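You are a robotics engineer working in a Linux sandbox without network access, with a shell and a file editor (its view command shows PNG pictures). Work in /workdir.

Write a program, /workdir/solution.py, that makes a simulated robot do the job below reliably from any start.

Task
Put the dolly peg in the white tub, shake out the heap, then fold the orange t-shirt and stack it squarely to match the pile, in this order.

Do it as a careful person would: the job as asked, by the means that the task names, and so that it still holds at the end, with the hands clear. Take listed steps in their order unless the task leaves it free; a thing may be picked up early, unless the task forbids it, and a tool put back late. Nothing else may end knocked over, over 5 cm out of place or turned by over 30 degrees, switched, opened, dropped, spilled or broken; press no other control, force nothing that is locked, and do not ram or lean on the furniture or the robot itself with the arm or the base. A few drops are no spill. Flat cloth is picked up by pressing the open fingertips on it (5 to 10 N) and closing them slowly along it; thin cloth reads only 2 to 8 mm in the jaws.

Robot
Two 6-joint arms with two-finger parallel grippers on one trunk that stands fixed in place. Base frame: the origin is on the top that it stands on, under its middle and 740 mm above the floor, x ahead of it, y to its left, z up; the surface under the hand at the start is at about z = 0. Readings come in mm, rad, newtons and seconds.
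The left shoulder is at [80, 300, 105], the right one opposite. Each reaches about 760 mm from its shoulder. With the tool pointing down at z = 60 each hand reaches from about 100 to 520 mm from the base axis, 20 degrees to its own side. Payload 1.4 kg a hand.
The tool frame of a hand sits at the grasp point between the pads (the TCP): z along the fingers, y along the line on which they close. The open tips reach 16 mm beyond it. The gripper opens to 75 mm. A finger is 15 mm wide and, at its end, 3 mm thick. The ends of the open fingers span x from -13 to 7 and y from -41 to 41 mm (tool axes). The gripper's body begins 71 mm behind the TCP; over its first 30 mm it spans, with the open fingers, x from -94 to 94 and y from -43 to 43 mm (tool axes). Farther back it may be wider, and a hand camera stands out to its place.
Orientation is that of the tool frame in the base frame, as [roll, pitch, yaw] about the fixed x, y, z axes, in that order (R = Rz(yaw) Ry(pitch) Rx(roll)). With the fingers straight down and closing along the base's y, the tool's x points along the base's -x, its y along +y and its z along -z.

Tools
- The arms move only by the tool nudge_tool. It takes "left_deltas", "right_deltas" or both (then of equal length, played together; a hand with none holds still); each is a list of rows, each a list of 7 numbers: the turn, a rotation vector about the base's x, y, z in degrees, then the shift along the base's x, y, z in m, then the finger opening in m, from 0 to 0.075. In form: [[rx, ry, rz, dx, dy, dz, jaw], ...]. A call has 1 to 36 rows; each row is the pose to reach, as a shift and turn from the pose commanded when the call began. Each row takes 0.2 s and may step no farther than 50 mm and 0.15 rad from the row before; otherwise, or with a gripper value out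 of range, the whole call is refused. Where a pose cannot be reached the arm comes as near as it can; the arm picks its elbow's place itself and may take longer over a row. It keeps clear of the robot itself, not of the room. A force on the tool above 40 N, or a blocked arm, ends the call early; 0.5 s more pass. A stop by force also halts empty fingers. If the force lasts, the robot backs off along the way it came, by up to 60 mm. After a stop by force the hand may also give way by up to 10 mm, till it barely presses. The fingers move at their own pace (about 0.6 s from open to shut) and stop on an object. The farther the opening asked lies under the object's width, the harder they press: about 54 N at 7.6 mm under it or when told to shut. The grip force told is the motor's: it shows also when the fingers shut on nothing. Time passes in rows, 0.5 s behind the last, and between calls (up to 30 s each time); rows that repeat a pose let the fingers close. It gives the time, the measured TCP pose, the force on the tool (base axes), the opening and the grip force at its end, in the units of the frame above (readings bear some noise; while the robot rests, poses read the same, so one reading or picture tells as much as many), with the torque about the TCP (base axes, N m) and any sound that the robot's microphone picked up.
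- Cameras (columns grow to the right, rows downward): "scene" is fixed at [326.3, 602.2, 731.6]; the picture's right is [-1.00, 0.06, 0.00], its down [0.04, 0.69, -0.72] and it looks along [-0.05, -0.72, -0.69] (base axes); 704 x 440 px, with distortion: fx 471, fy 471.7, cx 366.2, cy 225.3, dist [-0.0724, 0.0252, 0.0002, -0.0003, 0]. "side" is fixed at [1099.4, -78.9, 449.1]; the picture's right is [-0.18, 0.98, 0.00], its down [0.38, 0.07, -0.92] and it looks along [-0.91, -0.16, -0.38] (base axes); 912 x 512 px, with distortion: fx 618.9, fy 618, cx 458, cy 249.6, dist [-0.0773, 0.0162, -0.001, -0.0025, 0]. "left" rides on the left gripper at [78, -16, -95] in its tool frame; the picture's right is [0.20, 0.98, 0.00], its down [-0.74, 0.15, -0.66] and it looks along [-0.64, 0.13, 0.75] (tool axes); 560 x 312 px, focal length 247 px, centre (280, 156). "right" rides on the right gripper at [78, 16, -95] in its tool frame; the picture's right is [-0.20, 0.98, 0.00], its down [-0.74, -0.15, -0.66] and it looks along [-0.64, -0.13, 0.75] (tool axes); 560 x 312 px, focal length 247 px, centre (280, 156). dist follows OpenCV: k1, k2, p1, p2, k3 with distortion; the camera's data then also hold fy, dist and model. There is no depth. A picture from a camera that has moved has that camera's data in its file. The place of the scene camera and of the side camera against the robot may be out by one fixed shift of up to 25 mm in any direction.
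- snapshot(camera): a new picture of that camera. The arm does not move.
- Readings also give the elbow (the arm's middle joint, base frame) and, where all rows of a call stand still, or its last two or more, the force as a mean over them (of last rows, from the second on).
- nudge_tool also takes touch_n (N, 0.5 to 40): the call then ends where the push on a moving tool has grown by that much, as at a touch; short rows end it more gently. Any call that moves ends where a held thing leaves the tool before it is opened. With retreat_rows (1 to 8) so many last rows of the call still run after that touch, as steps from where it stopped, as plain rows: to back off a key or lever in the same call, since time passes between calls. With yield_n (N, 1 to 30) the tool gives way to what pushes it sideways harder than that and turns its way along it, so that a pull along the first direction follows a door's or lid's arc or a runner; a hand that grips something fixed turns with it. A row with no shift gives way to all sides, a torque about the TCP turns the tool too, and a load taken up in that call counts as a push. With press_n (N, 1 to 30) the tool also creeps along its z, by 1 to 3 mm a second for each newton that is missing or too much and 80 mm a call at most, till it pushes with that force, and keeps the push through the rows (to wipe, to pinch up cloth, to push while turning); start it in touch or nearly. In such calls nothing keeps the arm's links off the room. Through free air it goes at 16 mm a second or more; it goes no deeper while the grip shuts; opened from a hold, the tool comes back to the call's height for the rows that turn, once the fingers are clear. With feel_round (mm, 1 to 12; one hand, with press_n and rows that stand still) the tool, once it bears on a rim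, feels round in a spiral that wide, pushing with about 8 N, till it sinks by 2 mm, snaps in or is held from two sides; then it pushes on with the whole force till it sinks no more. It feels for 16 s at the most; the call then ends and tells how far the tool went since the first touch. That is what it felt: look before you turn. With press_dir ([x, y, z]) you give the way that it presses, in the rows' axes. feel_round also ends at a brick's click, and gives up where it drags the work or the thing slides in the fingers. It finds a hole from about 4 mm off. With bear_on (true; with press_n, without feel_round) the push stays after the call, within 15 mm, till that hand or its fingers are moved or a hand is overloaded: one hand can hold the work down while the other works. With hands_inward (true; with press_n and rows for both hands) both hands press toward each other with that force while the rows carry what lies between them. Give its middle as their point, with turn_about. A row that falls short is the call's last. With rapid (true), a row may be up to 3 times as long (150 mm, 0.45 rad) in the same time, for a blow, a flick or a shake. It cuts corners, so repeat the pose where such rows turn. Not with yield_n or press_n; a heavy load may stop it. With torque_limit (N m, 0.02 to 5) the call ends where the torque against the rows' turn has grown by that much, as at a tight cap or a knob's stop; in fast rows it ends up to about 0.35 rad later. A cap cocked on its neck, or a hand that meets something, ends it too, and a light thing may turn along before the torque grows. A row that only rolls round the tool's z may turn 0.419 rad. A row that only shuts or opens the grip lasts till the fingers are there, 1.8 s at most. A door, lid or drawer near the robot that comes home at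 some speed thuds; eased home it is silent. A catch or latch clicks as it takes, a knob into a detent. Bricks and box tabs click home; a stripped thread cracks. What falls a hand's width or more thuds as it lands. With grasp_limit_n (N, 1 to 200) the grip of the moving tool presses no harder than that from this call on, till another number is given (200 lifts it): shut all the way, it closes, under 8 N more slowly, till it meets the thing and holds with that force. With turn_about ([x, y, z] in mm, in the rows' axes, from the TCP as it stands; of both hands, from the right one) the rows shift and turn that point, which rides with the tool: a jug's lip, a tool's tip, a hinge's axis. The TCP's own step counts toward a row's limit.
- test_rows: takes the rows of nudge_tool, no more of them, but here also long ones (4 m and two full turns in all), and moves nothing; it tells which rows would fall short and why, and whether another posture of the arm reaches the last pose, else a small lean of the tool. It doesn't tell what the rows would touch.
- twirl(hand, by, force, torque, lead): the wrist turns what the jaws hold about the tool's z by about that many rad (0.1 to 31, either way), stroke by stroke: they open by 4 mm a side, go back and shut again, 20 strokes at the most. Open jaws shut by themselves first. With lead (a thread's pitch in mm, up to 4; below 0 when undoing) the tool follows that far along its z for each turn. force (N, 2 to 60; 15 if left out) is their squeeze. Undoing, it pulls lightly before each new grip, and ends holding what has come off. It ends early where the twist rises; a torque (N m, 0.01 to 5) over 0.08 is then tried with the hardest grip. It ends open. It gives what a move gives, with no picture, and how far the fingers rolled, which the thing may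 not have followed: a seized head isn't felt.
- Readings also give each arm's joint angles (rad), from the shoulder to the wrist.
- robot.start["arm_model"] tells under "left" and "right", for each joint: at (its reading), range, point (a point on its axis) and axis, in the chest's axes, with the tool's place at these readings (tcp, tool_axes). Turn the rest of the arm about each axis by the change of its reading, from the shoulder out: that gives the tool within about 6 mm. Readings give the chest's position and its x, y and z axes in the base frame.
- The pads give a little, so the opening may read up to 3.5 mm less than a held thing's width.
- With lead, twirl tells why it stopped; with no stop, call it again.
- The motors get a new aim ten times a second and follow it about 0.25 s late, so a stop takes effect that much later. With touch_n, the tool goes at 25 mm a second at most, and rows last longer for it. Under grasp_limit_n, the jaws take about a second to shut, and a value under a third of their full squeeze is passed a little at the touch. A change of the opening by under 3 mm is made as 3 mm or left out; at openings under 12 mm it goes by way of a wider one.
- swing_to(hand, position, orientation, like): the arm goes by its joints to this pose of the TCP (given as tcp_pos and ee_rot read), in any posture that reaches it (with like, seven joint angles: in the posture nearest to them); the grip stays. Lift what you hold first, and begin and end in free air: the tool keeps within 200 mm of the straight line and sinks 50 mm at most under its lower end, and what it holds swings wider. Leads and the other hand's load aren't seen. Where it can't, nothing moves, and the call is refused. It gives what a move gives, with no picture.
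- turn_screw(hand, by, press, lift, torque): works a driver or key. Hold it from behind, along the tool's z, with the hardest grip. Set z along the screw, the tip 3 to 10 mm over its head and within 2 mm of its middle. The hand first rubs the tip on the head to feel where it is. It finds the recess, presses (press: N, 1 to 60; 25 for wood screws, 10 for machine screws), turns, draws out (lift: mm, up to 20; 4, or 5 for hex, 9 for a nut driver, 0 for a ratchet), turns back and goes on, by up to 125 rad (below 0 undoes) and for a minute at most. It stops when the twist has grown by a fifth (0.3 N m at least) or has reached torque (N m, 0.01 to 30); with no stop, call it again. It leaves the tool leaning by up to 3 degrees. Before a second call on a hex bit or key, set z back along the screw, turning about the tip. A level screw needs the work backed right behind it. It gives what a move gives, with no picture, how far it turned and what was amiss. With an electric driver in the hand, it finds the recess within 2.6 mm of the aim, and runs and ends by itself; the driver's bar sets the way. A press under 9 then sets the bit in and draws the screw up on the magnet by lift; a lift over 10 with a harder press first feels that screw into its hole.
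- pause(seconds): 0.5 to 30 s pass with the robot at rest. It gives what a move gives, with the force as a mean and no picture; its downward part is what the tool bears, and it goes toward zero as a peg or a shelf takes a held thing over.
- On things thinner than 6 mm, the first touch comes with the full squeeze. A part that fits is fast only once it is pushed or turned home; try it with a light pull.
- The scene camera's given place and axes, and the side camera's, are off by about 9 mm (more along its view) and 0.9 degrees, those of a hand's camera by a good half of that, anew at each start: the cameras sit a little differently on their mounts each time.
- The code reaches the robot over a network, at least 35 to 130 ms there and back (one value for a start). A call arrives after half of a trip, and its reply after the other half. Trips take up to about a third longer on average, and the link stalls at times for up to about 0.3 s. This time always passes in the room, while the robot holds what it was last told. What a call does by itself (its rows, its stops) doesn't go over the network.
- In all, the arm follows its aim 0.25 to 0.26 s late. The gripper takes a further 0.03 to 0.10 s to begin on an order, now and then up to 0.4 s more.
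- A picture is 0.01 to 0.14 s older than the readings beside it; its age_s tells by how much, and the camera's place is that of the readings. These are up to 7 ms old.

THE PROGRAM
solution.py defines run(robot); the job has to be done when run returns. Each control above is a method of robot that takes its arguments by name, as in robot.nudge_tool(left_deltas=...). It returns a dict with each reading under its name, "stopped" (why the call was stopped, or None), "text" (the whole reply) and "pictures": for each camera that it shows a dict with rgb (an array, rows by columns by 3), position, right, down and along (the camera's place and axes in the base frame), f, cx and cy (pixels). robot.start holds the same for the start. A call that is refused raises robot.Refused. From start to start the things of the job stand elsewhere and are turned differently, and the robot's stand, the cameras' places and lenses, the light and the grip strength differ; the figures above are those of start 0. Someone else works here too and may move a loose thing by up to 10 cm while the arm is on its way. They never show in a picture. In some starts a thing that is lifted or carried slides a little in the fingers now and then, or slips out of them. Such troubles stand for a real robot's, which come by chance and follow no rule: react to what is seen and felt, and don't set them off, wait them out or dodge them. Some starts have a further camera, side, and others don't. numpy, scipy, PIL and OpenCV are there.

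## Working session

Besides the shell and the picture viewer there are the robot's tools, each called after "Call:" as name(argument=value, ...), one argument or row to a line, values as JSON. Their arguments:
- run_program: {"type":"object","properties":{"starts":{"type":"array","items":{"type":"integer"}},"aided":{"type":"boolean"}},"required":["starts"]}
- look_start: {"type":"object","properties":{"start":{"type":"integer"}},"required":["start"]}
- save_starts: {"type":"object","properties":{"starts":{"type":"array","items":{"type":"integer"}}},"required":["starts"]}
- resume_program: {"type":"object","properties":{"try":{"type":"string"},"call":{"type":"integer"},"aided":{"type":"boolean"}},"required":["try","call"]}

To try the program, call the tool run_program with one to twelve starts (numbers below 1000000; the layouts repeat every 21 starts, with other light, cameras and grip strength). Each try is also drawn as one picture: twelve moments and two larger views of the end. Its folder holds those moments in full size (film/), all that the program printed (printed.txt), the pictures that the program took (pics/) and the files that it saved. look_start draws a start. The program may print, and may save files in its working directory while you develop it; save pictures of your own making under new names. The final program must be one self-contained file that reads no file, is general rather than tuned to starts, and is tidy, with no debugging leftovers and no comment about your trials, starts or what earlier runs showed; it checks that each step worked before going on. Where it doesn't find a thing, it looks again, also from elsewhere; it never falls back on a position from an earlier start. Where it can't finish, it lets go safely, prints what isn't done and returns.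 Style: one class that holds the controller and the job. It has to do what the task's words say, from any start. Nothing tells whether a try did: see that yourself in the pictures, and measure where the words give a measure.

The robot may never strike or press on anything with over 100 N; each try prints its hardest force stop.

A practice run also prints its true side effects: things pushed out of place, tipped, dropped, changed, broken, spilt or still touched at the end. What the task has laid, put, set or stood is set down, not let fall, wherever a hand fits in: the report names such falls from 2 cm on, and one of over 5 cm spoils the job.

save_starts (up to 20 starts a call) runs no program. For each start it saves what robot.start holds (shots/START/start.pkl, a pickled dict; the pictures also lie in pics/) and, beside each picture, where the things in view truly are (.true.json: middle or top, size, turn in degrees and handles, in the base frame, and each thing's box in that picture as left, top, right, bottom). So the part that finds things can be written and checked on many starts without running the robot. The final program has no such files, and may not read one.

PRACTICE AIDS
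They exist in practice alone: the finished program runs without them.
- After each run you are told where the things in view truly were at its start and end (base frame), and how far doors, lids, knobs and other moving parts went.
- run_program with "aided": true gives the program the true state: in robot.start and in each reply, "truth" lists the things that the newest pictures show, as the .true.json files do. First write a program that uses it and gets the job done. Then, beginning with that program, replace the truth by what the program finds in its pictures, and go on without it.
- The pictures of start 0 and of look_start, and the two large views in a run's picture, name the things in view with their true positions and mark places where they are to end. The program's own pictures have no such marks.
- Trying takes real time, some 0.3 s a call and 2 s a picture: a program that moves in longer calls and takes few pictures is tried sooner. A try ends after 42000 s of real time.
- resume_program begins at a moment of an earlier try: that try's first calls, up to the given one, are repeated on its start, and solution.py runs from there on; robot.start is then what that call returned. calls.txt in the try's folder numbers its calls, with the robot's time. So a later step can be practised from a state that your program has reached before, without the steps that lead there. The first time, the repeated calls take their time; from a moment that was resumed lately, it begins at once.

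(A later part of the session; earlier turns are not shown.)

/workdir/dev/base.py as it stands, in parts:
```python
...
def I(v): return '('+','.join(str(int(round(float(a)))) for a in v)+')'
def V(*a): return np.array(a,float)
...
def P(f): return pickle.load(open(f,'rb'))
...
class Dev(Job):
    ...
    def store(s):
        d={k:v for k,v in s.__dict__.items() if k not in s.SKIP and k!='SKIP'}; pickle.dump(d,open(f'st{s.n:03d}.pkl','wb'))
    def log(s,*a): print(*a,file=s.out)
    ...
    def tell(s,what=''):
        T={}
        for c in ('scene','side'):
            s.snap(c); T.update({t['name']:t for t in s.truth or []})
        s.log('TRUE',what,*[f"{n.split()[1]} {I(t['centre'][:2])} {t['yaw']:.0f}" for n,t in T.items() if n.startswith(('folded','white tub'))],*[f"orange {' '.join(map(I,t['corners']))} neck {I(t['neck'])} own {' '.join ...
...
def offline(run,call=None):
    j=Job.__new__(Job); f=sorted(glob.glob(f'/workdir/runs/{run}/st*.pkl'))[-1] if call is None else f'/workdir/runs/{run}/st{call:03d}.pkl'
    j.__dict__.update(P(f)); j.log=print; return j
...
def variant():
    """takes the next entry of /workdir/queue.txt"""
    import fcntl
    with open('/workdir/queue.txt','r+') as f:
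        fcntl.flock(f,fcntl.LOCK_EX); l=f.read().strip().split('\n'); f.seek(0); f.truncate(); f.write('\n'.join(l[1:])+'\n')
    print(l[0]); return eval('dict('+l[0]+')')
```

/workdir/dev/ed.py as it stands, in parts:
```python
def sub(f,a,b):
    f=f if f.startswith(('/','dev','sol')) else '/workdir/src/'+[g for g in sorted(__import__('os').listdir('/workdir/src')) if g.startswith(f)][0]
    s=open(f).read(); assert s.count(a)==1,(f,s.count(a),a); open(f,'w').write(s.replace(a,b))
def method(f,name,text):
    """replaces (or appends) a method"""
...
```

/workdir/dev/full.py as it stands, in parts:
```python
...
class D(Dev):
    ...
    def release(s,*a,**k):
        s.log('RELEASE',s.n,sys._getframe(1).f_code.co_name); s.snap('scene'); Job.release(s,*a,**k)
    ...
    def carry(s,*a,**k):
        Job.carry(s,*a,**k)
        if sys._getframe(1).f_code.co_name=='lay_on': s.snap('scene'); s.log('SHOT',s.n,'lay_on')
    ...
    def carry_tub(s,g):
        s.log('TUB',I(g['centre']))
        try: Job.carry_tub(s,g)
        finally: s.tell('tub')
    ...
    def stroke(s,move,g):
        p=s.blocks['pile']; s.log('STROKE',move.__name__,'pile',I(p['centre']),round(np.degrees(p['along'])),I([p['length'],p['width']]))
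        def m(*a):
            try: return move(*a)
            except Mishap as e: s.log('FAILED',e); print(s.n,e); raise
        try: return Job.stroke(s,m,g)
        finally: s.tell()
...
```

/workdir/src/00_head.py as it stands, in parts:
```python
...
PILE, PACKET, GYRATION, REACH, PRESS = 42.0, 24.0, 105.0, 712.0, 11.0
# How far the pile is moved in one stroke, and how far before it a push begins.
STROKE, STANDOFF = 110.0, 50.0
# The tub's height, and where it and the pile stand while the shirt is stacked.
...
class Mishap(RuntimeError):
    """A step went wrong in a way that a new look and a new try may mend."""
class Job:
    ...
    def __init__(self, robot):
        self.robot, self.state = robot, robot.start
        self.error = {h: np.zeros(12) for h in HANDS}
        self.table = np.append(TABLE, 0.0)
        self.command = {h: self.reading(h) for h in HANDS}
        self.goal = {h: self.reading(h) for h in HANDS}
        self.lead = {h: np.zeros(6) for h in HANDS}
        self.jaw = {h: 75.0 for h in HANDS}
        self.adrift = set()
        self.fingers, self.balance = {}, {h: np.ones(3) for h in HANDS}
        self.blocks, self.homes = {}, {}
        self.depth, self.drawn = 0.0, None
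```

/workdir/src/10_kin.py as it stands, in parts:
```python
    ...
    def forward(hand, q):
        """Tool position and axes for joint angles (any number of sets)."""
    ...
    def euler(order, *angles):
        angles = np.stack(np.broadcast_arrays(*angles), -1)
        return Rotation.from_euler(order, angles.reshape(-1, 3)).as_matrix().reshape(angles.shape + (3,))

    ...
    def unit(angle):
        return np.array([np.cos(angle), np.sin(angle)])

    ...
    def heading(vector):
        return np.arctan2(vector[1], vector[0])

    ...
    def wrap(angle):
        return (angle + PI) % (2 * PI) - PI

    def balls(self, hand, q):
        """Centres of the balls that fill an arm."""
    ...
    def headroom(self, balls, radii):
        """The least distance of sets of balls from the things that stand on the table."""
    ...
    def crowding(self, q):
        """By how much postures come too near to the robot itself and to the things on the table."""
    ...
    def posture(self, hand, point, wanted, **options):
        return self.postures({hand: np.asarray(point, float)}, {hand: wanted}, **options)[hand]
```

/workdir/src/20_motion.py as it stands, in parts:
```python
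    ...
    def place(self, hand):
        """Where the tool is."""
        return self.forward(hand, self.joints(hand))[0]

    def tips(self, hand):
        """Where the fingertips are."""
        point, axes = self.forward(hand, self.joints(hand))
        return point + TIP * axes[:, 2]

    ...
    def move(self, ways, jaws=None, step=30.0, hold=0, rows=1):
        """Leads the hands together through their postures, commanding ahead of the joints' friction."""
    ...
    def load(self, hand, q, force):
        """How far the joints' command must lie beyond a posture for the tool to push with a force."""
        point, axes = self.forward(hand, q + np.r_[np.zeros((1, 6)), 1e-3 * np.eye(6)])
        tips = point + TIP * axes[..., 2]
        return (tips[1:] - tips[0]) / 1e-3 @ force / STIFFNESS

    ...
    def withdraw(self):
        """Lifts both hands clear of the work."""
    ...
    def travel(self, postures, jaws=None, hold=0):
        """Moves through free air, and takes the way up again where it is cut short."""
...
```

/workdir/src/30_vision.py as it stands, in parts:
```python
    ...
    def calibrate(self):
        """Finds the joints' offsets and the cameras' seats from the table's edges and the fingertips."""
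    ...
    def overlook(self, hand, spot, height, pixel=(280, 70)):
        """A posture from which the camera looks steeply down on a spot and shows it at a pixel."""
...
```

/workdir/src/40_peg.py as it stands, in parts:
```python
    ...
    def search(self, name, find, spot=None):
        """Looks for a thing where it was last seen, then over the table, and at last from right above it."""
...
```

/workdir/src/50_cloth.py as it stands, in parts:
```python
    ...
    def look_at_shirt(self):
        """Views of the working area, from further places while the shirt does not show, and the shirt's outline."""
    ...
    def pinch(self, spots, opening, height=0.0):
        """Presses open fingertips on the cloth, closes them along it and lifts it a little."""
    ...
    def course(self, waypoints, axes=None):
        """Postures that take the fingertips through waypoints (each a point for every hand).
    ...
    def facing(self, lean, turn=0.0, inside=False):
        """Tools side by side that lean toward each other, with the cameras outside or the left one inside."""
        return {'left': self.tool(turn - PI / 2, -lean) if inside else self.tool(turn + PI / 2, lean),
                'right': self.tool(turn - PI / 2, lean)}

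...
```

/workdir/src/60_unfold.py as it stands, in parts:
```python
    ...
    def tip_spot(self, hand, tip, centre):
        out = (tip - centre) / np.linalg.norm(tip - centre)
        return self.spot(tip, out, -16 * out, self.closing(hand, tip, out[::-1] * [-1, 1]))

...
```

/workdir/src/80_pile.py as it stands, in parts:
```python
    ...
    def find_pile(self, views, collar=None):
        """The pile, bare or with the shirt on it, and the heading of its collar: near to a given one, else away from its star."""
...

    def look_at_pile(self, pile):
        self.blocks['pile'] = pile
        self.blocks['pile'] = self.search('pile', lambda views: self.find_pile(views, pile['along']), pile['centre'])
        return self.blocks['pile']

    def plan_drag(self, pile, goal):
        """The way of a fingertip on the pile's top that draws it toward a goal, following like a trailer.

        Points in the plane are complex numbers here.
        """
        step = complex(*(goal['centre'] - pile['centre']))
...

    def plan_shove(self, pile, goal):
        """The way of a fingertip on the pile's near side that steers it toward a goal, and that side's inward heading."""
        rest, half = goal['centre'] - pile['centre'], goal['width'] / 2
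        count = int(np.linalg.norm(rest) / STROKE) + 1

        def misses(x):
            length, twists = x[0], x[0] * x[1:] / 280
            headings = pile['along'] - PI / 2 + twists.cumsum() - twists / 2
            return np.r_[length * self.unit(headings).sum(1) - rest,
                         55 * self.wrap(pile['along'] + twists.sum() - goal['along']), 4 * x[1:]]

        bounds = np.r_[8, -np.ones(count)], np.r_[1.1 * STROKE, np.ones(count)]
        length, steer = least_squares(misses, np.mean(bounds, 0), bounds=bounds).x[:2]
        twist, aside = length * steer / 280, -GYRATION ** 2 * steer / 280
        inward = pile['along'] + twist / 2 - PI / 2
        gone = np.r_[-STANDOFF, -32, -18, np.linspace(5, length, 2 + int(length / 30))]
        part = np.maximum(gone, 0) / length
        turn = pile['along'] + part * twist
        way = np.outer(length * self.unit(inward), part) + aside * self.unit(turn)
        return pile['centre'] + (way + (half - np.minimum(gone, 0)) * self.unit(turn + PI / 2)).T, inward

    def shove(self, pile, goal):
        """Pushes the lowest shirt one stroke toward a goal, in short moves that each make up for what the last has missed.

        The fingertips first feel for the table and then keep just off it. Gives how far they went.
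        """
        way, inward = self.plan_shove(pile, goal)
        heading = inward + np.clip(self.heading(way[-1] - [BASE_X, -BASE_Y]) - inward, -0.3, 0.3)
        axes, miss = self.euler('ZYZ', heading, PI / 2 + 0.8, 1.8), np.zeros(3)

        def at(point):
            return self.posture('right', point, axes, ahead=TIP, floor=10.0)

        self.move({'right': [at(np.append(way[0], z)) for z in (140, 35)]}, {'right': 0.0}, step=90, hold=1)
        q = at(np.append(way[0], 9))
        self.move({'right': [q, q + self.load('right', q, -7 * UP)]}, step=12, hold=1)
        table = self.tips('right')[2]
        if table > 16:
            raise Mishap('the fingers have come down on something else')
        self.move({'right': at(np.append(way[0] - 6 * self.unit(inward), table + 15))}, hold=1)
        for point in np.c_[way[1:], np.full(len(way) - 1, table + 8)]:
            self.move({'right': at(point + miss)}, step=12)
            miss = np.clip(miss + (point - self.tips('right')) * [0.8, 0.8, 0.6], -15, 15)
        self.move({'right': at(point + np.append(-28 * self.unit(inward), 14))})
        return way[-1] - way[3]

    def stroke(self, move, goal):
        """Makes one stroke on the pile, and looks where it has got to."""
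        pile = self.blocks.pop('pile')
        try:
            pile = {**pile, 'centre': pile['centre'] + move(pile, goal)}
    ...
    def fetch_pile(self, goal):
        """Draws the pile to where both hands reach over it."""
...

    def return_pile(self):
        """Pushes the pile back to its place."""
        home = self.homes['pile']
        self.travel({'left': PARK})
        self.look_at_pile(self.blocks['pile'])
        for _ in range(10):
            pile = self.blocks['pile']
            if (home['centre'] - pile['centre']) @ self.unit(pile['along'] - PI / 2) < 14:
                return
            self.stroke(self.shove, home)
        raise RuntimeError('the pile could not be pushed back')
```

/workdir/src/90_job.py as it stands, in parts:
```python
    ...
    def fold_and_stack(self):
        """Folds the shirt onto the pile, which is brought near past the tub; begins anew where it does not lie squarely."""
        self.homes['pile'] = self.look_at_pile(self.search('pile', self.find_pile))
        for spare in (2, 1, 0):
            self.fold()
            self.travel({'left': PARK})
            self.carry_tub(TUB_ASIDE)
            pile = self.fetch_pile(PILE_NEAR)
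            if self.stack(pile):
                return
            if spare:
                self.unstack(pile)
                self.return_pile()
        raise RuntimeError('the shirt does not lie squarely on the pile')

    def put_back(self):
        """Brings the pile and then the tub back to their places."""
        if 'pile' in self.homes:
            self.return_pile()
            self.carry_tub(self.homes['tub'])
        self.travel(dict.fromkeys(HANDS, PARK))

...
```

```bash
cd /workdir; cat > dev/shp.py <<'E'
import sys; sys.path.insert(0,'/workdir/dev')
from base import *
j=offline('055_start1',346); j.goal['right']=j.goal['left']=np.array(PARK); j.blocks={'tub':{'centre':V(240,-340),'along':0,'length':150,'width':110,'height':45}}
for hand,roll,pitch in (('left',-1.8,.8),('left',1.8,.8),('left',-1.7,.9),('right',-1.8,.8),('right',1.8,.8)):
  print(hand,roll,pitch)
  for x in (270,350,430,510,560,640):
    for y,hd in ((-150,0.15),(-215,0.0)):
        try: q=j.posture(hand,V(x,y,8),j.euler('ZYZ',hd-(0.2 if hand=='left' else -0.1),PI/2+pitch,roll),ahead=TIP,floor=10.0)
        except Mishap as e: print('  ',x,y,e); continue
        p,A=j.forward(hand,q); tip=p+16*A[:,2]; b=j.balls(hand,q)
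        J=np.array([(lambda p,A:p+16*A[:,2])(*j.forward(hand,q+1e-3*e))-tip for e in np.eye(6)]).T/1e-3; C=J@np.diag(1/STIFFNESS)@J.T
        body=p+BODY@A.T
        print('  ',x,y,'pitch',round(np.degrees(np.arcsin(-A[2,2]))),'head',round(np.degrees(j.heading(A[:,2]))),'xz',A[2,0].round(2),'q',q,'C',C[0,0].round(1),C[2,0].round(1),C[2,2].round(1),'xy',C[1,0].round(1),'ratio',(C[2,2]/C[2,0]).round(2),'body',I(body[body[:,2].argmin()]),'room',round(float(j.headroom(b[1:13],RADII[1:13]))))
E
python3 dev/shp.py
```

```text
left -1.8 0.8
   270 -150 pitch 29 head -30 xz -0.06 q [ 1.29  0.45  2.28 -0.51  2.23  1.94] C 4.9 2.1 8.8 xy 1.8 ratio 4.27 body (177,-116,11) room 82
   270 -215 pitch 44 head -58 xz 0.2 q [ 1.14  0.55  1.91 -0.12  1.66  1.94] C 7.2 2.1 9.5 xy 0.7 ratio 4.51 body (279,-81,20) room 89
   350 -150 pitch 28 head -21 xz -0.06 q [ 1.15  0.55  2.11 -0.45  2.24  1.94] C 4.7 2.7 9.5 xy 2.0 ratio 3.57 body (253,-130,10) room 54
   350 -215 pitch 33 head -27 xz -0.04 q [ 1.16  0.68  1.79 -0.2   2.13  1.94] C 5.9 2.7 10.4 xy 2.2 ratio 3.85 body (256,-186,18) room 29
   430 -150 pitch 32 head -17 xz -0.04 q [ 0.99  0.66  1.84 -0.23  2.14  1.94] C 5.1 3.4 10.3 xy 2.1 ratio 3.02 body (332,-139,18) room 49
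   430 -215 pitch 36 head -23 xz -0.02 q [ 1.02  0.81  1.51 -0.02  2.06  1.94] C 6.2 3.3 11.2 xy 2.5 ratio 3.37 body (334,-194,24) room 35
   510 -150 pitch 37 head -15 xz -0.01 q [0.86 0.81 1.49 0.   2.04 1.94] C 5.5 4.0 11.2 xy 2.4 ratio 2.81 body (413,-144,25) room 88
   510 -215 pitch 39 head -21 xz 0.01 q [0.9  1.01 1.1  0.22 1.98 1.94] C 6.4 3.7 12.0 xy 2.9 ratio 3.22 body (455,-93,28) room 79
   560 -150 pitch 39 head -12 xz -0.02 q [0.79 0.97 1.17 0.21 2.01 1.94] C 5.6 4.2 11.7 xy 2.6 ratio 2.78 body (463,-149,29) room 100
   560 -215 pitch 40 head -18 xz 0.0 q [0.85 1.24 0.64 0.47 1.97 1.94] C 6.4 3.8 12.6 xy 3.2 ratio 3.31 body (499,-97,31) room 100
   640 -150 pitch 36 head -11 xz 0.04 q [0.71 1.29 0.58 0.39 1.98 1.94] C 5.2 4.1 13.5 xy 3.4 ratio 3.26 body (561,-41,21) room 100
   640 -215 pitch 20 head -27 xz -0.0 q [ 0.73  1.43  0.56 -0.06  1.81  1.66] C 5.5 3.0 16.4 xy 4.9 ratio 5.48 body (545,-189,-3) room 100
left 1.8 0.8
   270 -150 pitch 51 head -13 xz 0.04 q [ 1.39  0.8   1.3   0.73  2.19 -0.58] C 4.4 2.0 5.2 xy 0.9 ratio 2.62 body (159,-217,45) room 50
   270 -215 pitch 57 head -19 xz -0.02 q [ 1.38  1.16  0.56  1.11  2.06 -0.56] C 5.6 1.9 5.6 xy 1.1 ratio 2.96 body (197,-171,58) room 23
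   350 -150 pitch 46 head -3 xz 0.16 q [ 1.26  0.98  1.04  0.8   2.28 -0.71] C 4.0 2.0 6.0 xy 1.1 ratio 2.95 body (240,-226,26) room 33
   350 -215 pitch 50 head -20 xz 0.04 q [ 1.26  1.09  0.78  0.79  2.1  -0.86] C 5.2 2.3 7.0 xy 1.5 ratio 3.09 body (231,-268,43) room 12
   430 -150 pitch 46 head -3 xz 0.16 q [ 1.12  1.11  0.79  0.81  2.23 -0.88] C 4.2 2.3 6.9 xy 1.3 ratio 3.02 body (320,-226,26) room 40
   430 -215 pitch 47 head -21 xz 0.06 q [ 1.14  1.23  0.56  0.76  2.07 -1.03] C 5.1 2.6 8.2 xy 1.9 ratio 3.23 body (308,-265,36) room 12
   510 -150 pitch 44 head -8 xz 0.13 q [ 0.99  1.25  0.56  0.73  2.15 -1.08] C 4.2 2.7 8.4 xy 1.7 ratio 3.14 body (395,-219,25) room 96
   510 -215 pitch 38 head -23 xz 0.09 q [ 1.03  1.29  0.56  0.48  2.05 -1.27] C 4.7 2.8 10.3 xy 2.7 ratio 3.73 body (382,-256,19) room 64
   560 -150 pitch 39 head -13 xz 0.1 q [ 0.92  1.28  0.56  0.54  2.08 -1.23] C 4.1 2.9 9.8 xy 2.1 ratio 3.34 body (440,-211,20) room 100
   560 -215 pitch 33 head -29 xz 0.07 q [ 0.95  1.33  0.56  0.29  1.94 -1.4 ] C 4.7 3.0 12.1 xy 3.3 ratio 4.07 body (428,-246,12) room 100
   640 -150 pitch 29 head -26 xz 0.03 q [ 0.79  1.36  0.56  0.19  1.87 -1.43] C 3.9 3.3 13.1 xy 3.2 ratio 3.94 body (511,-191,11) room 100
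   640 -215 pitch 20 head -53 xz -0.0 q [ 0.74  1.43  0.56 -0.07  1.4  -1.63] C 5.3 3.0 16.4 xy 4.9 ratio 5.52 body (598,-126,-3) room 100
left -1.7 0.9
   270 -150 pitch 36 head -31 xz -0.09 q [ 1.26  0.4   2.18 -0.24  2.14  1.94] C 5.3 2.3 8.4 xy 1.4 ratio 3.58 body (179,-114,23) room 82
   270 -215 pitch 51 head -59 xz 0.18 q [1.13 0.58 1.76 0.14 1.63 1.94] C 7.4 2.0 8.6 xy 0.4 ratio 4.24 body (282,-83,33) room 88
   350 -150 pitch 42 head -25 xz -0.08 q [ 1.08  0.51  1.93 -0.02  2.04  1.94] C 5.7 3.1 8.6 xy 1.3 ratio 2.75 body (258,-125,33) room 65
   350 -215 pitch 45 head -29 xz -0.06 q [1.12 0.69 1.58 0.18 1.99 1.94] C 6.7 2.9 9.4 xy 1.5 ratio 3.21 body (261,-183,38) room 43
   430 -150 pitch 45 head -20 xz -0.06 q [0.94 0.66 1.63 0.17 1.97 1.94] C 6.1 3.7 9.2 xy 1.4 ratio 2.48 body (337,-134,39) room 62
   430 -215 pitch 47 head -26 xz -0.03 q [0.99 0.85 1.29 0.32 1.93 1.94] C 6.9 3.4 10.1 xy 1.9 ratio 2.96 body (340,-191,41) room 49
   510 -150 pitch 45 head -15 xz -0.04 q [0.83 0.86 1.29 0.3  1.95 1.94] C 6.2 4.1 10.2 xy 1.9 ratio 2.5 body (416,-142,39) room 100
   510 -215 pitch 46 head -21 xz -0.02 q [0.89 1.1  0.81 0.54 1.93 1.94] C 6.9 3.7 11.0 xy 2.5 ratio 2.98 body (418,-200,41) room 91
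   560 -150 pitch 47 head -13 xz -0.03 q [0.77 1.05 0.9  0.52 1.93 1.94] C 6.3 4.2 10.7 xy 2.2 ratio 2.56 body (467,-147,42) room 100
   560 -215 pitch 42 head -21 xz 0.04 q [0.83 1.26 0.56 0.54 1.9  1.94] C 6.6 3.8 12.4 xy 3.2 ratio 3.28 body (504,-94,31) room 100
   640 -150 pitch 38 head -15 xz 0.07 q [0.69 1.29 0.57 0.41 1.91 1.94] C 5.5 4.2 13.5 xy 3.4 ratio 3.23 body (566,-38,21) room 100
   640 -215 pitch 20 head -26 xz -0.0 q [ 0.73  1.43  0.56 -0.06  1.83  1.67] C 5.5 3.0 16.4 xy 4.9 ratio 5.47 body (545,-190,-3) room 100
right -1.8 0.8
   270 -150 pitch 46 head 14 xz 0.16 q [ 1.16 -0.3   2.81  0.1   2.15 -1.06] C 2.0 2.4 3.6 xy 0.5 ratio 1.52 body (147,-97,26) room 37
   270 -215 pitch 48 head 4 xz 0.16 q [ 1.   -0.5   2.88  0.26  2.14 -1.04] C 2.3 2.6 3.4 xy 1.2 ratio 1.34 body (158,-142,29) room 41
   350 -150 pitch 46 head 14 xz 0.16 q [ 0.81 -0.1   2.7  -0.14  1.95 -1.37] C 3.1 3.5 5.0 xy 1.0 ratio 1.4 body (227,-97,26) room 37
   350 -215 pitch 46 head 6 xz 0.16 q [ 0.64 -0.23  2.8  -0.12  1.94 -1.39] C 3.5 3.8 4.9 xy 1.5 ratio 1.28 body (236,-144,26) room 37
   430 -150 pitch 46 head 14 xz 0.16 q [ 0.6   0.12  2.48 -0.21  1.81 -1.54] C 3.9 4.4 6.2 xy 0.9 ratio 1.43 body (307,-97,26) room 64
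   430 -215 pitch 46 head 6 xz 0.16 q [ 0.46  0.05  2.56 -0.21  1.82 -1.54] C 4.2 4.5 6.0 xy 1.2 ratio 1.33 body (316,-144,26) room 51
   510 -150 pitch 46 head 14 xz 0.16 q [ 0.47  0.34  2.2  -0.16  1.73 -1.64] C 4.3 4.9 7.5 xy 0.5 ratio 1.54 body (387,-97,26) room 100
   510 -215 pitch 46 head 6 xz 0.16 q [ 0.35  0.3   2.26 -0.17  1.74 -1.62] C 4.4 4.9 7.2 xy 0.9 ratio 1.45 body (396,-144,26) room 100
   560 -150 pitch 46 head 14 xz 0.16 q [ 0.41  0.48  1.99 -0.09  1.69 -1.68] C 4.3 5.1 8.3 xy 0.3 ratio 1.64 body (437,-97,26) room 100
   560 -215 pitch 46 head 6 xz 0.16 q [ 0.31  0.44  2.05 -0.11  1.71 -1.65] C 4.4 5.1 8.0 xy 0.7 ratio 1.56 body (446,-144,26) room 100
   640 -150 pitch 46 head 14 xz 0.16 q [ 0.35  0.72  1.59  0.07  1.64 -1.73] C 4.3 5.3 9.7 xy -0.1 ratio 1.85 body (517,-97,26) room 100
   640 -215 pitch 46 head 6 xz 0.16 q [ 0.25  0.68  1.65  0.05  1.68 -1.69] C 4.3 5.3 9.4 xy 0.5 ratio 1.78 body (526,-144,26) room 100
right 1.8 0.8
   270 -150 pitch 54 head 18 xz 0.1 q [ 0.56 -0.63  2.88  0.26  1.71  1.94] C 5.4 4.3 5.4 xy 0.4 ratio 1.25 body (203,-262,43) room 21
   270 -215 pitch 60 head 2 xz 0.05 q [ 0.32 -0.73  2.84  0.52  1.71  1.91] C 6.1 4.5 4.4 xy 0.4 ratio 0.98 body (184,-307,57) room 18
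   350 -150 pitch 46 head 14 xz 0.16 q [ 0.42 -0.25  2.83 -0.2   1.69  1.92] C 5.2 4.9 6.6 xy -0.2 ratio 1.35 body (268,-255,26) room 13
   350 -215 pitch 51 head -1 xz 0.04 q [ 0.25 -0.36  2.78  0.06  1.74  1.85] C 5.7 5.2 5.7 xy 0.1 ratio 1.09 body (256,-304,45) room 12
   430 -150 pitch 46 head 14 xz 0.16 q [ 0.29  0.06  2.56 -0.25  1.6   1.83] C 5.5 5.1 7.1 xy -0.7 ratio 1.4 body (348,-255,26) room 43
   430 -215 pitch 46 head 6 xz 0.16 q [ 0.12 -0.01  2.63 -0.26  1.58  1.81] C 5.2 5.3 6.9 xy -0.7 ratio 1.3 body (333,-307,26) room 14
   510 -150 pitch 46 head 14 xz 0.16 q [ 0.22  0.32  2.24 -0.18  1.55  1.78] C 5.4 5.1 7.9 xy -1.0 ratio 1.53 body (428,-255,26) room 100
   510 -215 pitch 46 head 6 xz 0.16 q [ 0.09  0.26  2.31 -0.21  1.56  1.79] C 5.2 5.3 7.7 xy -0.9 ratio 1.44 body (413,-307,26) room 80
   560 -150 pitch 46 head 14 xz 0.16 q [ 0.2   0.46  2.01 -0.11  1.53  1.76] C 5.3 5.2 8.5 xy -1.2 ratio 1.64 body (478,-255,26) room 100
   560 -215 pitch 46 head 6 xz 0.16 q [ 0.08  0.42  2.09 -0.14  1.56  1.78] C 5.1 5.4 8.3 xy -1.0 ratio 1.55 body (463,-307,26) room 100
   640 -150 pitch 46 head 14 xz 0.16 q [0.16 0.71 1.59 0.07 1.51 1.74] C 5.1 5.2 9.7 xy -1.5 ratio 1.88 body (558,-255,26) room 100
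   640 -215 pitch 46 head 6 xz 0.16 q [0.06 0.66 1.68 0.03 1.55 1.77] C 4.8 5.4 9.6 xy -1.2 ratio 1.77 body (543,-307,26) room 100
```

```bash
cd /workdir; cat > dev/shp.py <<'E'
import sys; sys.path.insert(0,'/workdir/dev')
from base import *
j=offline('055_start1',346); j.goal['right']=j.goal['left']=np.array(PARK); j.blocks={'tub':{'centre':V(240,-340),'along':0,'length':150,'width':110,'height':45}}
for hand,roll,pitch,dh in eval(sys.argv[1]):
  print(hand,roll,pitch,dh)
  for x in eval(sys.argv[2]):
    for y,hd in ((-150,0.2),(-215,-0.15)):
        try: q=j.posture(hand,V(x,y,8),j.euler('ZYZ',hd+dh,PI/2+pitch,roll),ahead=TIP,floor=18.0)
        except Mishap as e: print('  ',x,y,e); continue
        p,A=j.forward(hand,q); tip=p+16*A[:,2]; b=j.balls(hand,q); d=np.append(j.unit(hd),0)
        J=np.array([(lambda p,A:p+16*A[:,2])(*j.forward(hand,q+1e-3*e))-tip for e in np.eye(6)]).T/1e-3; C=J@np.diag(1/STIFFNESS)@J.T
        body=p+BODY@A.T
        print('  ',x,y,'pitch',round(np.degrees(np.arcsin(-A[2,2]))),'off',round(np.degrees(j.heading(A[:,2])-hd)),'xz',A[2,0].round(2),'q',q,'C',(d@C@d).round(1),(C[2]@d).round(1),C[2,2].round(1),'ratio',(C[2,2]/(C[2]@d)).round(2),'body',I(body[body[:,2].argmin()]),'low',round((b[1:13,2]-RADII[1:13]).min()),'room',round(float(j.headroom(b[1:13],RADII[1:13]))),'crowd',j.crowding({hand:q}).round())
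E
python3 dev/shp.py "[('right',-1.57,.65,0),('right',-1.57,.65,-.25),('right',-1.57,.65,.25),('left',1.57,.7,-.3)]" "(270,330,400,480,600,690)"
```

```text
right -1.57 0.65 0
   270 -150 pitch 40 off -2 xz 0.04 q [ 1.21 -0.23  2.8   0.02  2.29 -0.8 ] C 2.0 2.2 3.4 ratio 1.53 body (158,-77,27) low 24 room 12 crowd 0.0
   270 -215 pitch 47 off -11 xz 0.13 q [ 1.03 -0.13  2.61  0.47  2.3  -0.48] C 2.2 1.9 2.7 ratio 1.42 body (200,-102,31) low 27 room 39 crowd 0.0
   330 -150 pitch 40 off -2 xz 0.04 q [ 0.94 -0.1   2.75 -0.21  2.13 -1.07] C 2.8 3.1 4.4 ratio 1.42 body (218,-77,27) low 24 room 12 crowd 0.0
   330 -215 pitch 40 off -2 xz 0.04 q [ 0.83 -0.1   2.72 -0.03  2.28 -0.82] C 2.1 2.3 3.6 ratio 1.56 body (251,-107,27) low 24 room 12 crowd 0.0
   400 -150 pitch 40 off -2 xz 0.04 q [ 0.72  0.08  2.6  -0.33  1.98 -1.25] C 3.6 3.9 5.6 ratio 1.43 body (288,-77,27) low 24 room 12 crowd 0.0
   400 -215 pitch 40 off -2 xz 0.05 q [ 0.63  0.09  2.55 -0.19  2.17 -1.03] C 2.8 2.9 4.5 ratio 1.55 body (321,-107,27) low 24 room 12 crowd 0.0
   480 -150 pitch 37 off 0 xz -0.0 q [ 0.55  0.29  2.39 -0.43  1.85 -1.35] C 3.8 4.6 7.3 ratio 1.6 body (391,-188,26) low 22 room 59 crowd 0.0
   480 -215 pitch 37 off 0 xz -0.0 q [ 0.49  0.3   2.35 -0.32  2.06 -1.15] C 3.1 3.5 6.0 ratio 1.7 body (383,-221,26) low 22 room 20 crowd 0.0
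   600 -150 pitch 37 off 0 xz -0.0 q [ 0.4   0.6   1.9  -0.27  1.73 -1.45] C 3.8 5.1 9.5 ratio 1.87 body (511,-188,26) low 22 room 100 crowd 0.0
   600 -215 pitch 37 off 0 xz -0.0 q [ 0.36  0.62  1.84 -0.18  1.97 -1.25] C 3.4 4.1 8.2 ratio 1.98 body (503,-221,26) low 22 room 100 crowd 0.0
   690 -150 pitch 37 off 0 xz -0.0 q [ 0.33  0.87  1.4  -0.05  1.67 -1.49] C 3.5 5.2 11.3 ratio 2.17 body (601,-188,26) low 22 room 100 crowd 0.0
   690 -215 pitch 37 off 0 xz -0.0 q [ 0.3   0.91  1.32  0.05  1.92 -1.29] C 3.3 4.3 10.0 ratio 2.32 body (593,-221,26) low 22 room 100 crowd 0.0
right -1.57 0.65 -0.25
   270 -150 pitch 37 off -14 xz -0.0 q [ 1.25 -0.03  2.64  0.19  2.44 -0.43] C 1.9 1.8 3.1 ratio 1.79 body (174,-165,26) low 22 room 16 crowd 0.0
   270 -215 pitch 49 off -12 xz 0.09 q [ 1.   -0.13  2.59  0.5   2.27 -0.42] C 2.4 1.9 2.6 ratio 1.35 body (208,-99,37) low 30 room 38 crowd 0.0
   330 -150 pitch 37 off -14 xz -0.0 q [ 1.01  0.04  2.62 -0.09  2.34 -0.75] C 2.5 2.2 3.7 ratio 1.67 body (234,-165,26) low 22 room 12 crowd 0.0
   330 -215 pitch 39 off -17 xz 0.04 q [ 0.86  0.09  2.5   0.25  2.41 -0.46] C 2.2 1.8 3.3 ratio 1.79 body (282,-90,26) low 23 room 12 crowd 0.0
   400 -150 pitch 37 off -14 xz -0.0 q [ 0.79  0.18  2.49 -0.24  2.21 -0.97] C 3.2 2.9 4.7 ratio 1.62 body (304,-165,26) low 22 room 12 crowd 0.0
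   400 -215 pitch 39 off -17 xz 0.04 q [ 0.68  0.23  2.35  0.08  2.34 -0.7 ] C 2.7 2.2 3.9 ratio 1.81 body (352,-90,26) low 23 room 12 crowd 0.0
   480 -150 pitch 37 off -14 xz -0.0 q [ 0.63  0.37  2.25 -0.27  2.09 -1.12] C 3.7 3.6 6.1 ratio 1.7 body (384,-165,26) low 22 room 35 crowd 0.0
   480 -215 pitch 39 off -16 xz 0.02 q [ 0.54  0.41  2.11 -0.    2.27 -0.86] C 3.1 2.7 5.1 ratio 1.9 body (431,-91,27) low 23 room 12 crowd 0.0
   600 -150 pitch 37 off -14 xz -0.0 q [ 0.47  0.67  1.76 -0.13  1.98 -1.24] C 3.8 4.2 8.4 ratio 1.99 body (504,-165,26) low 22 room 100 crowd 0.0
   600 -215 pitch 37 off -14 xz -0.0 q [ 0.41  0.72  1.63  0.05  2.18 -1.01] C 3.3 3.2 7.2 ratio 2.22 body (504,-196,26) low 22 room 100 crowd 0.0
   690 -150 pitch 37 off -14 xz -0.0 q [ 0.39  0.95  1.23  0.09  1.92 -1.29] C 3.6 4.4 10.2 ratio 2.34 body (594,-165,26) low 22 room 100 crowd 0.0
   690 -215 pitch 37 off -14 xz -0.0 q [ 0.34  1.05  1.02  0.3   2.14 -1.06] C 3.2 3.4 8.9 ratio 2.65 body (594,-196,26) low 22 room 100 crowd 0.0
right -1.57 0.65 0.25
   270 -150 pitch 43 off 8 xz 0.04 q [ 1.13 -0.39  2.89 -0.01  2.12 -1.03] C 2.4 2.8 4.0 ratio 1.41 body (148,-97,32) low 26 room 17 crowd 0.0
   270 -215 pitch 47 off 10 xz 0.07 q [ 1.   -0.46  2.85  0.25  2.17 -0.86] C 2.0 2.3 3.3 ratio 1.41 body (170,-129,36) low 28 room 27 crowd 0.0
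   330 -150 pitch 40 off 12 xz 0.05 q [ 0.83 -0.23  2.89 -0.34  1.88 -1.35] C 3.2 4.0 5.6 ratio 1.4 body (204,-106,27) low 24 room 12 crowd 0.0
   330 -215 pitch 40 off 12 xz 0.04 q [ 0.76 -0.27  2.88 -0.2   2.09 -1.13] C 2.3 3.0 4.5 ratio 1.5 body (227,-129,27) low 24 room 12 crowd 0.0
   400 -150 pitch 37 off 14 xz -0.0 q [ 0.59  0.01  2.75 -0.54  1.68 -1.49] C 3.8 4.8 7.1 ratio 1.47 body (323,-209,26) low 22 room 19 crowd 0.0
   400 -215 pitch 40 off 13 xz 0.05 q [ 0.55 -0.02  2.71 -0.36  1.93 -1.31] C 3.1 3.8 5.7 ratio 1.48 body (296,-131,27) low 24 room 12 crowd 0.0
   480 -150 pitch 37 off 14 xz -0.0 q [ 0.44  0.24  2.47 -0.49  1.56 -1.58] C 4.0 5.2 8.2 ratio 1.57 body (403,-209,26) low 22 room 84 crowd 0.0
   480 -215 pitch 37 off 14 xz -0.0 q [ 0.4   0.23  2.48 -0.47  1.81 -1.39] C 3.4 4.4 7.2 ratio 1.64 body (387,-244,26) low 22 room 47 crowd 0.0
   600 -150 pitch 37 off 14 xz -0.0 q [ 0.31  0.56  1.96 -0.3   1.46 -1.65] C 3.9 5.6 10.1 ratio 1.82 body (523,-209,26) low 22 room 100 crowd 0.0
   600 -215 pitch 37 off 14 xz -0.0 q [ 0.28  0.55  1.97 -0.3   1.72 -1.46] C 3.6 4.9 9.3 ratio 1.9 body (507,-244,26) low 22 room 100 crowd 0.0
   690 -150 pitch 37 off 14 xz -0.0 q [ 0.26  0.83  1.47 -0.07  1.42 -1.69] C 3.5 5.6 11.8 ratio 2.11 body (613,-209,26) low 22 room 100 crowd 0.0
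   690 -215 pitch 37 off 14 xz -0.0 q [ 0.23  0.83  1.48 -0.08  1.68 -1.49] C 3.5 5.0 11.0 ratio 2.19 body (597,-244,26) low 22 room 100 crowd 0.0
left 1.57 0.7 -0.3
   270 -150 pitch 44 off -27 xz -0.1 q [ 1.4   0.74  1.44  0.55  2.27 -0.46] C 4.7 1.6 5.4 ratio 3.43 body (183,-111,36) low 32 room 55 crowd 0.0
   270 -215 pitch 45 off -36 xz -0.22 q [ 1.37  0.72  1.51  0.23  1.98 -0.8 ] C 5.1 2.6 7.2 ratio 2.83 body (206,-145,36) low 36 room 44 crowd 0.0
   330 -150 pitch 40 off -17 xz -0.0 q [ 1.31  0.9   1.21  0.63  2.37 -0.53] C 4.3 1.7 5.9 ratio 3.57 body (238,-121,31) low 25 room 37 crowd 0.0
   330 -215 pitch 40 off -18 xz -0.01 q [ 1.32  0.9   1.26  0.33  2.19 -0.92] C 4.2 2.4 7.4 ratio 3.09 body (254,-156,32) low 26 room 12 crowd 0.0
   400 -150 pitch 40 off -17 xz -0.0 q [ 1.18  0.97  1.09  0.57  2.31 -0.69] C 4.5 1.9 6.7 ratio 3.61 body (308,-121,31) low 25 room 37 crowd 0.0
   400 -215 pitch 40 off -18 xz -0.01 q [ 1.19  0.98  1.11  0.33  2.1  -1.04] C 4.3 2.8 8.4 ratio 2.99 body (324,-156,32) low 26 room 12 crowd 0.0
   480 -150 pitch 40 off -17 xz -0.0 q [ 1.05  1.15  0.77  0.62  2.24 -0.84] C 4.7 2.1 7.8 ratio 3.68 body (388,-121,31) low 25 room 78 crowd 0.0
   480 -215 pitch 40 off -17 xz -0.0 q [ 1.06  1.17  0.75  0.44  2.03 -1.15] C 4.3 3.2 9.7 ratio 3.06 body (404,-156,31) low 25 room 45 crowd 0.0
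   600 -150 pitch 33 off -30 xz -0.09 q [ 0.86  1.31  0.56  0.34  2.   -1.16] C 5.2 2.7 11.2 ratio 4.15 body (513,-104,18) low 19 room 100 crowd 0.0
   600 -215 pitch 32 off -39 xz -0.01 q [ 0.82  1.33  0.56  0.24  1.56 -1.57] C 4.5 4.0 14.2 ratio 3.53 body (550,-130,18) low 13 room 100 crowd 0.0
   690 -150 pitch 21 off -58 xz -0.0 q [ 0.64  1.42  0.56 -0.04  1.4  -1.64] C 6.3 2.8 16.3 ratio 5.87 body (639,-66,-1) low -8 room 100 crowd 0.0
   690 -215 the left hand does not reach [ 690. -215.    8.]
```

```bash
cd /workdir; cp -r src backup/src_ctx13; cat dev/ed.py; cat > /tmp/e.py <<'E'
import sys; sys.path.insert(0,'/workdir/dev')
from ed import *
method('80','look_at_pile','''    def look_at_pile(self, pile):
        """Finds the pile anew, allowing for how the shirt on it shifts its outline."""
        self.blocks['pile'] = pile
        self.withdraw()
        self.travel({'left': PARK})
        pile = self.search('pile', lambda views: self.find_pile(views, pile['along']), pile['centre'])
        bulge = self.bulge * np.exp(1j * pile['along'])
        self.blocks['pile'] = {**pile, 'centre': pile['centre'] - [bulge.real, bulge.imag]}
        return self.blocks['pile']
''')
method('80','plan_shove','''    def plan_shove(self, pile, goal):
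        """The way of a fingertip on the pile's near side that steers it toward a goal, and that side's inward heading."""
        rest, half = goal['centre'] - pile['centre'], goal['width'] / 2
        count = int(np.linalg.norm(rest) / SHOVE) + 1

        def misses(x):
            length, twists = x[0], x[0] * x[1:] / CURVE
            headings = pile['along'] - PI / 2 + twists.cumsum() - twists / 2
            return np.r_[length * self.unit(headings).sum(1) - rest,
                         75 * self.wrap(pile['along'] + twists.sum() - goal['along']), 5 * x[1:]]

        bounds = np.r_[8, -np.ones(count)], np.r_[1.1 * SHOVE, np.ones(count)]
        length, steer = least_squares(misses, np.mean(bounds, 0), bounds=bounds).x[:2]
        twist, aside = length * steer / CURVE, -GYRATION ** 2 * steer / CURVE
        inward = pile['along'] + twist / 2 - PI / 2
        gone = np.r_[-STANDOFF, -32, -18, np.linspace(5, length, 2 + int(length / 30))]
        part = np.maximum(gone, 0) / length
        turn = pile['along'] + part * twist
        way = np.outer(length * self.unit(inward), part) + aside * self.unit(turn)
        return pile['centre'] + (way + (half - np.minimum(gone, 0)) * self.unit(turn + PI / 2)).T, inward
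''')
method('80','shove','''    def shove(self, pile, goal):
        """Pushes the lowest shirt one stroke toward a goal, in short moves that each make up for what the last has missed.

        The fingertips first feel for the table and then keep just off it. The left hand pushes as far as it reaches,
        since the right one would wedge on the table so near to its shoulder. Gives how far they went.
        """
        way, inward = self.plan_shove(pile, goal)
        hand = HANDS[int(np.linalg.norm(way[-1] - [BASE_X, BASE_Y]) > 690)]
        axes, miss = self.euler('ZYZ', inward - 0.3 * (hand == 'left'), PI / 2 + 0.7, 1.63 * SIDE[hand]), np.zeros(3)

        def at(point):
            return self.posture(hand, point, axes, ahead=TIP, floor=16.0)

        if hand == 'left':
            self.travel({'right': PARK})
        self.travel({hand: at(np.append(way[0], 160))}, {hand: 0.0})
        self.move({hand: [at(np.append(way[0], z)) for z in (90, 35)]}, hold=1)
        q = at(np.append(way[0], 9))
        self.move({hand: [q, q + self.load(hand, q, -7 * UP)]}, step=12, hold=1)
        table = self.tips(hand)[2]
        if table > 16:
            raise Mishap('the fingers have come down on something else')
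        self.move({hand: at(np.append(way[0] - 6 * self.unit(inward), table + 15))}, hold=1)
        for point in np.c_[way[1:], np.full(len(way) - 1, table + LOWP)]:
            self.move({hand: at(point + miss)}, step=12)
            miss = np.clip(miss + (point - self.tips(hand)) * [0.8, 0.8, 0.6], -15, 15)
        self.move({hand: at(point + np.append(-28 * self.unit(inward), 14))})
        return way[-1] - way[3]
''')
method('80','return_pile','''    def return_pile(self):
        """Pushes the pile back to its place."""
        home, bare = self.homes['pile'], self.blocks['pile']
        bulge = complex(*(self.look_at_pile(bare)['centre'] - bare['centre'])) * np.exp(-1j * bare['along'])
        if abs(bulge) < 30:
            self.bulge, self.blocks['pile']['centre'] = bulge, bare['centre']
        for _ in range(12):
            pile = self.blocks['pile']
            if (home['centre'] - pile['centre']) @ self.unit(pile['along'] - PI / 2) < 14:
                self.bulge = 0
                return
            self.stroke(self.shove, home)
        raise RuntimeError('the pile could not be pushed back')
''')
sub('00','''# How far the pile is moved in one stroke, and how far before it a push begins.
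STROKE, STANDOFF = 110.0, 50.0''','''# How far the pile is drawn and pushed in one stroke, how far before it a push begins, and its tightest curve.
STROKE, SHOVE, STANDOFF, CURVE = 110.0, 95.0, 50.0, 210.0
LOWP = 8''')
sub('00','self.depth, self.drawn = 0.0, None','self.depth, self.drawn, self.bulge = 0.0, None, 0')
E
python3 /tmp/e.py; grep -n 'bulge' src/*.py | head -3
cat > dev/x056.py <<'E'
import sys; sys.path.insert(0,'/workdir/dev')
from full import *
def run(robot):
    j=D(robot); j.P=variant(); j.log('P',j.P)
    for k,v in j.P.items():
        if k.isupper(): setattr(base,k,v)
    j.calibrate(); j.homes['tub']=j.search('tub',j.find_tub)
    j.homes['pile']=h=j.look_at_pile(j.search('pile',j.find_pile)); j.log('HOME',I(h['centre']),round(np.degrees(h['along'])),I([h['length'],h['width']]))
    for _ in range(3):
        o=j.look_at_shirt()[1]
        if o[:,1].min()>20: break
        c=o.mean(0); t=o[o[:,1].argmin()]
        j.travel({'right':PARK}); j.pinch({'left':j.tip_spot('left',t,c)},40.0)
        j.carry(j.course([{'left':V(*t,150)},{'left':V(400,150,250)},{'left':V(450,270,160)},{'left':V(520,300,30)}],j.facing(0.3))); j.release(45.0,{'left':np.zeros(2)})
    j.withdraw(); j.travel({'left':PARK}); j.carry_tub(TUB_ASIDE); j.fetch_pile(PILE_NEAR); j.tell('laid'); j.put_back(); j.tell('end'); j.store()
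E
cat > /tmp/t.py <<'E'
import sys; sys.path.insert(0,'/workdir/dev')
from base import *
j=offline('055_start1',346); j.goal['right']=j.goal['left']=np.array(PARK); j.blocks={'tub':{'centre':V(240,-340),'along':0,'length':150,'width':110,'height':45}}
for x,y,hd in ((270,-130,.3),(270,-230,-.2),(300,-180,0),(390,-150,0.3),(440,-200,-.3)):
    for hand in HANDS:
        ax=j.euler('ZYZ',hd-0.3*(hand=='left'),PI/2+.7,1.63*SIDE[hand]); blocks=dict(j.blocks)
        qs=[j.posture(hand,V(x,y,z),ax,ahead=TIP,floor=16.) for z in (160,90,35,9)]
        j.blocks['pile']={'centre':V(x,y)+145*j.unit(hd),'along':hd+PI/2,'length':240,'width':210,'height':90}
        s=np.array(PARK) if hand=='left' else j.overlook('right',j.blocks['pile']['centre'],330.,(410,125))
        out=[]
        for a,b in zip([s]+qs,qs):
            path=np.linspace(a,b,30); B=j.balls(hand,path); out.append((round(float(j.headroom(B[:,:13],RADII[:13]).min())),round(float(j.crowding({hand:path}).max())),round(float(abs(a-b).max()),2)))
        print(hand,x,y,hd,out); j.blocks=blocks
E
python3 /tmp/t.py
```

```text
def sub(f,a,b):
    f=f if f.startswith(('/','dev','sol')) else '/workdir/src/'+[g for g in sorted(__import__('os').listdir('/workdir/src')) if g.startswith(f)][0]
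    s=open(f).read(); assert s.count(a)==1,(f,s.count(a),a); open(f,'w').write(s.replace(a,b))
def method(f,name,text):
    """replaces (or appends) a method"""
    import re,os
    f='/workdir/src/'+[g for g in sorted(os.listdir('/workdir/src')) if g.startswith(f)][0]
    s=open(f).read(); m=re.search(r'(    @staticmethod\n)?    def '+name+r'\(.*?(?=\n    (def |@|# -)|\Z)',s,re.S)
    text=text.strip('\n')+'\n' if text else ''
    s=s[:m.start()]+text+s[m.end()+(0 if text else 1):] if m else s+'\n'+text
    open(f,'w').write(s)
src/00_head.py:91:        self.depth, self.drawn, self.bulge = 0.0, None, 0
src/80_pile.py:24:        bulge = self.bulge * np.exp(1j * pile['along'])
src/80_pile.py:25:        self.blocks['pile'] = {**pile, 'centre': pile['centre'] - [bulge.real, bulge.imag]}
left 270 -130 0.3 [(82, 0, 1.8), (42, 7, 0.25), (39, 1, 0.33), (38, 1, 0.17)]
right 270 -130 0.3 [(64, 0, 2.84), (42, 0, 0.31), (38, 0, 0.31), (15, 0, 0.18)]
left 270 -230 -0.2 [(84, 0, 1.79), (40, 8, 0.13), (35, 2, 0.17), (35, 3, 0.41)]
right 270 -230 -0.2 [(64, 8, 2.44), (42, 0, 0.3), (37, 0, 0.17), (37, 0, 0.11)]
left 300 -180 0 [(84, 0, 1.76), (42, 1, 0.25), (40, 0, 0.19), (28, 0, 0.1)]
right 300 -180 0 [(63, 0, 2.72), (42, 0, 0.31), (39, 0, 0.3), (13, 0, 0.17)]
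left 390 -150 0.3 [(84, 0, 1.61), (42, 0, 0.12), (40, 0, 0.26), (29, 0, 0.09)]
right 390 -150 0.3 [(62, 0, 3.28), (42, 0, 0.32), (38, 0, 0.3), (14, 0, 0.16)]
left 440 -200 -0.3 [(85, 0, 1.49), (42, 0, 0.29), (39, 0, 0.18), (38, 0, 0.08)]
right 440 -200 -0.3 [(50, 0, 2.84), (42, 0, 0.29), (39, 0, 0.23), (13, 0, 0.11)]
```

```bash
cd /workdir; cat solution.py; printf "import sys; sys.path.insert(0,'/workdir/dev')\nfrom x056 import run\n" > solution.py; for i in 1 2 3 4; do echo "LOWP=8"; echo "LOWP=10"; done > queue.txt
```

```text
import sys; sys.path.insert(0,'/workdir/dev')
from full import run
```

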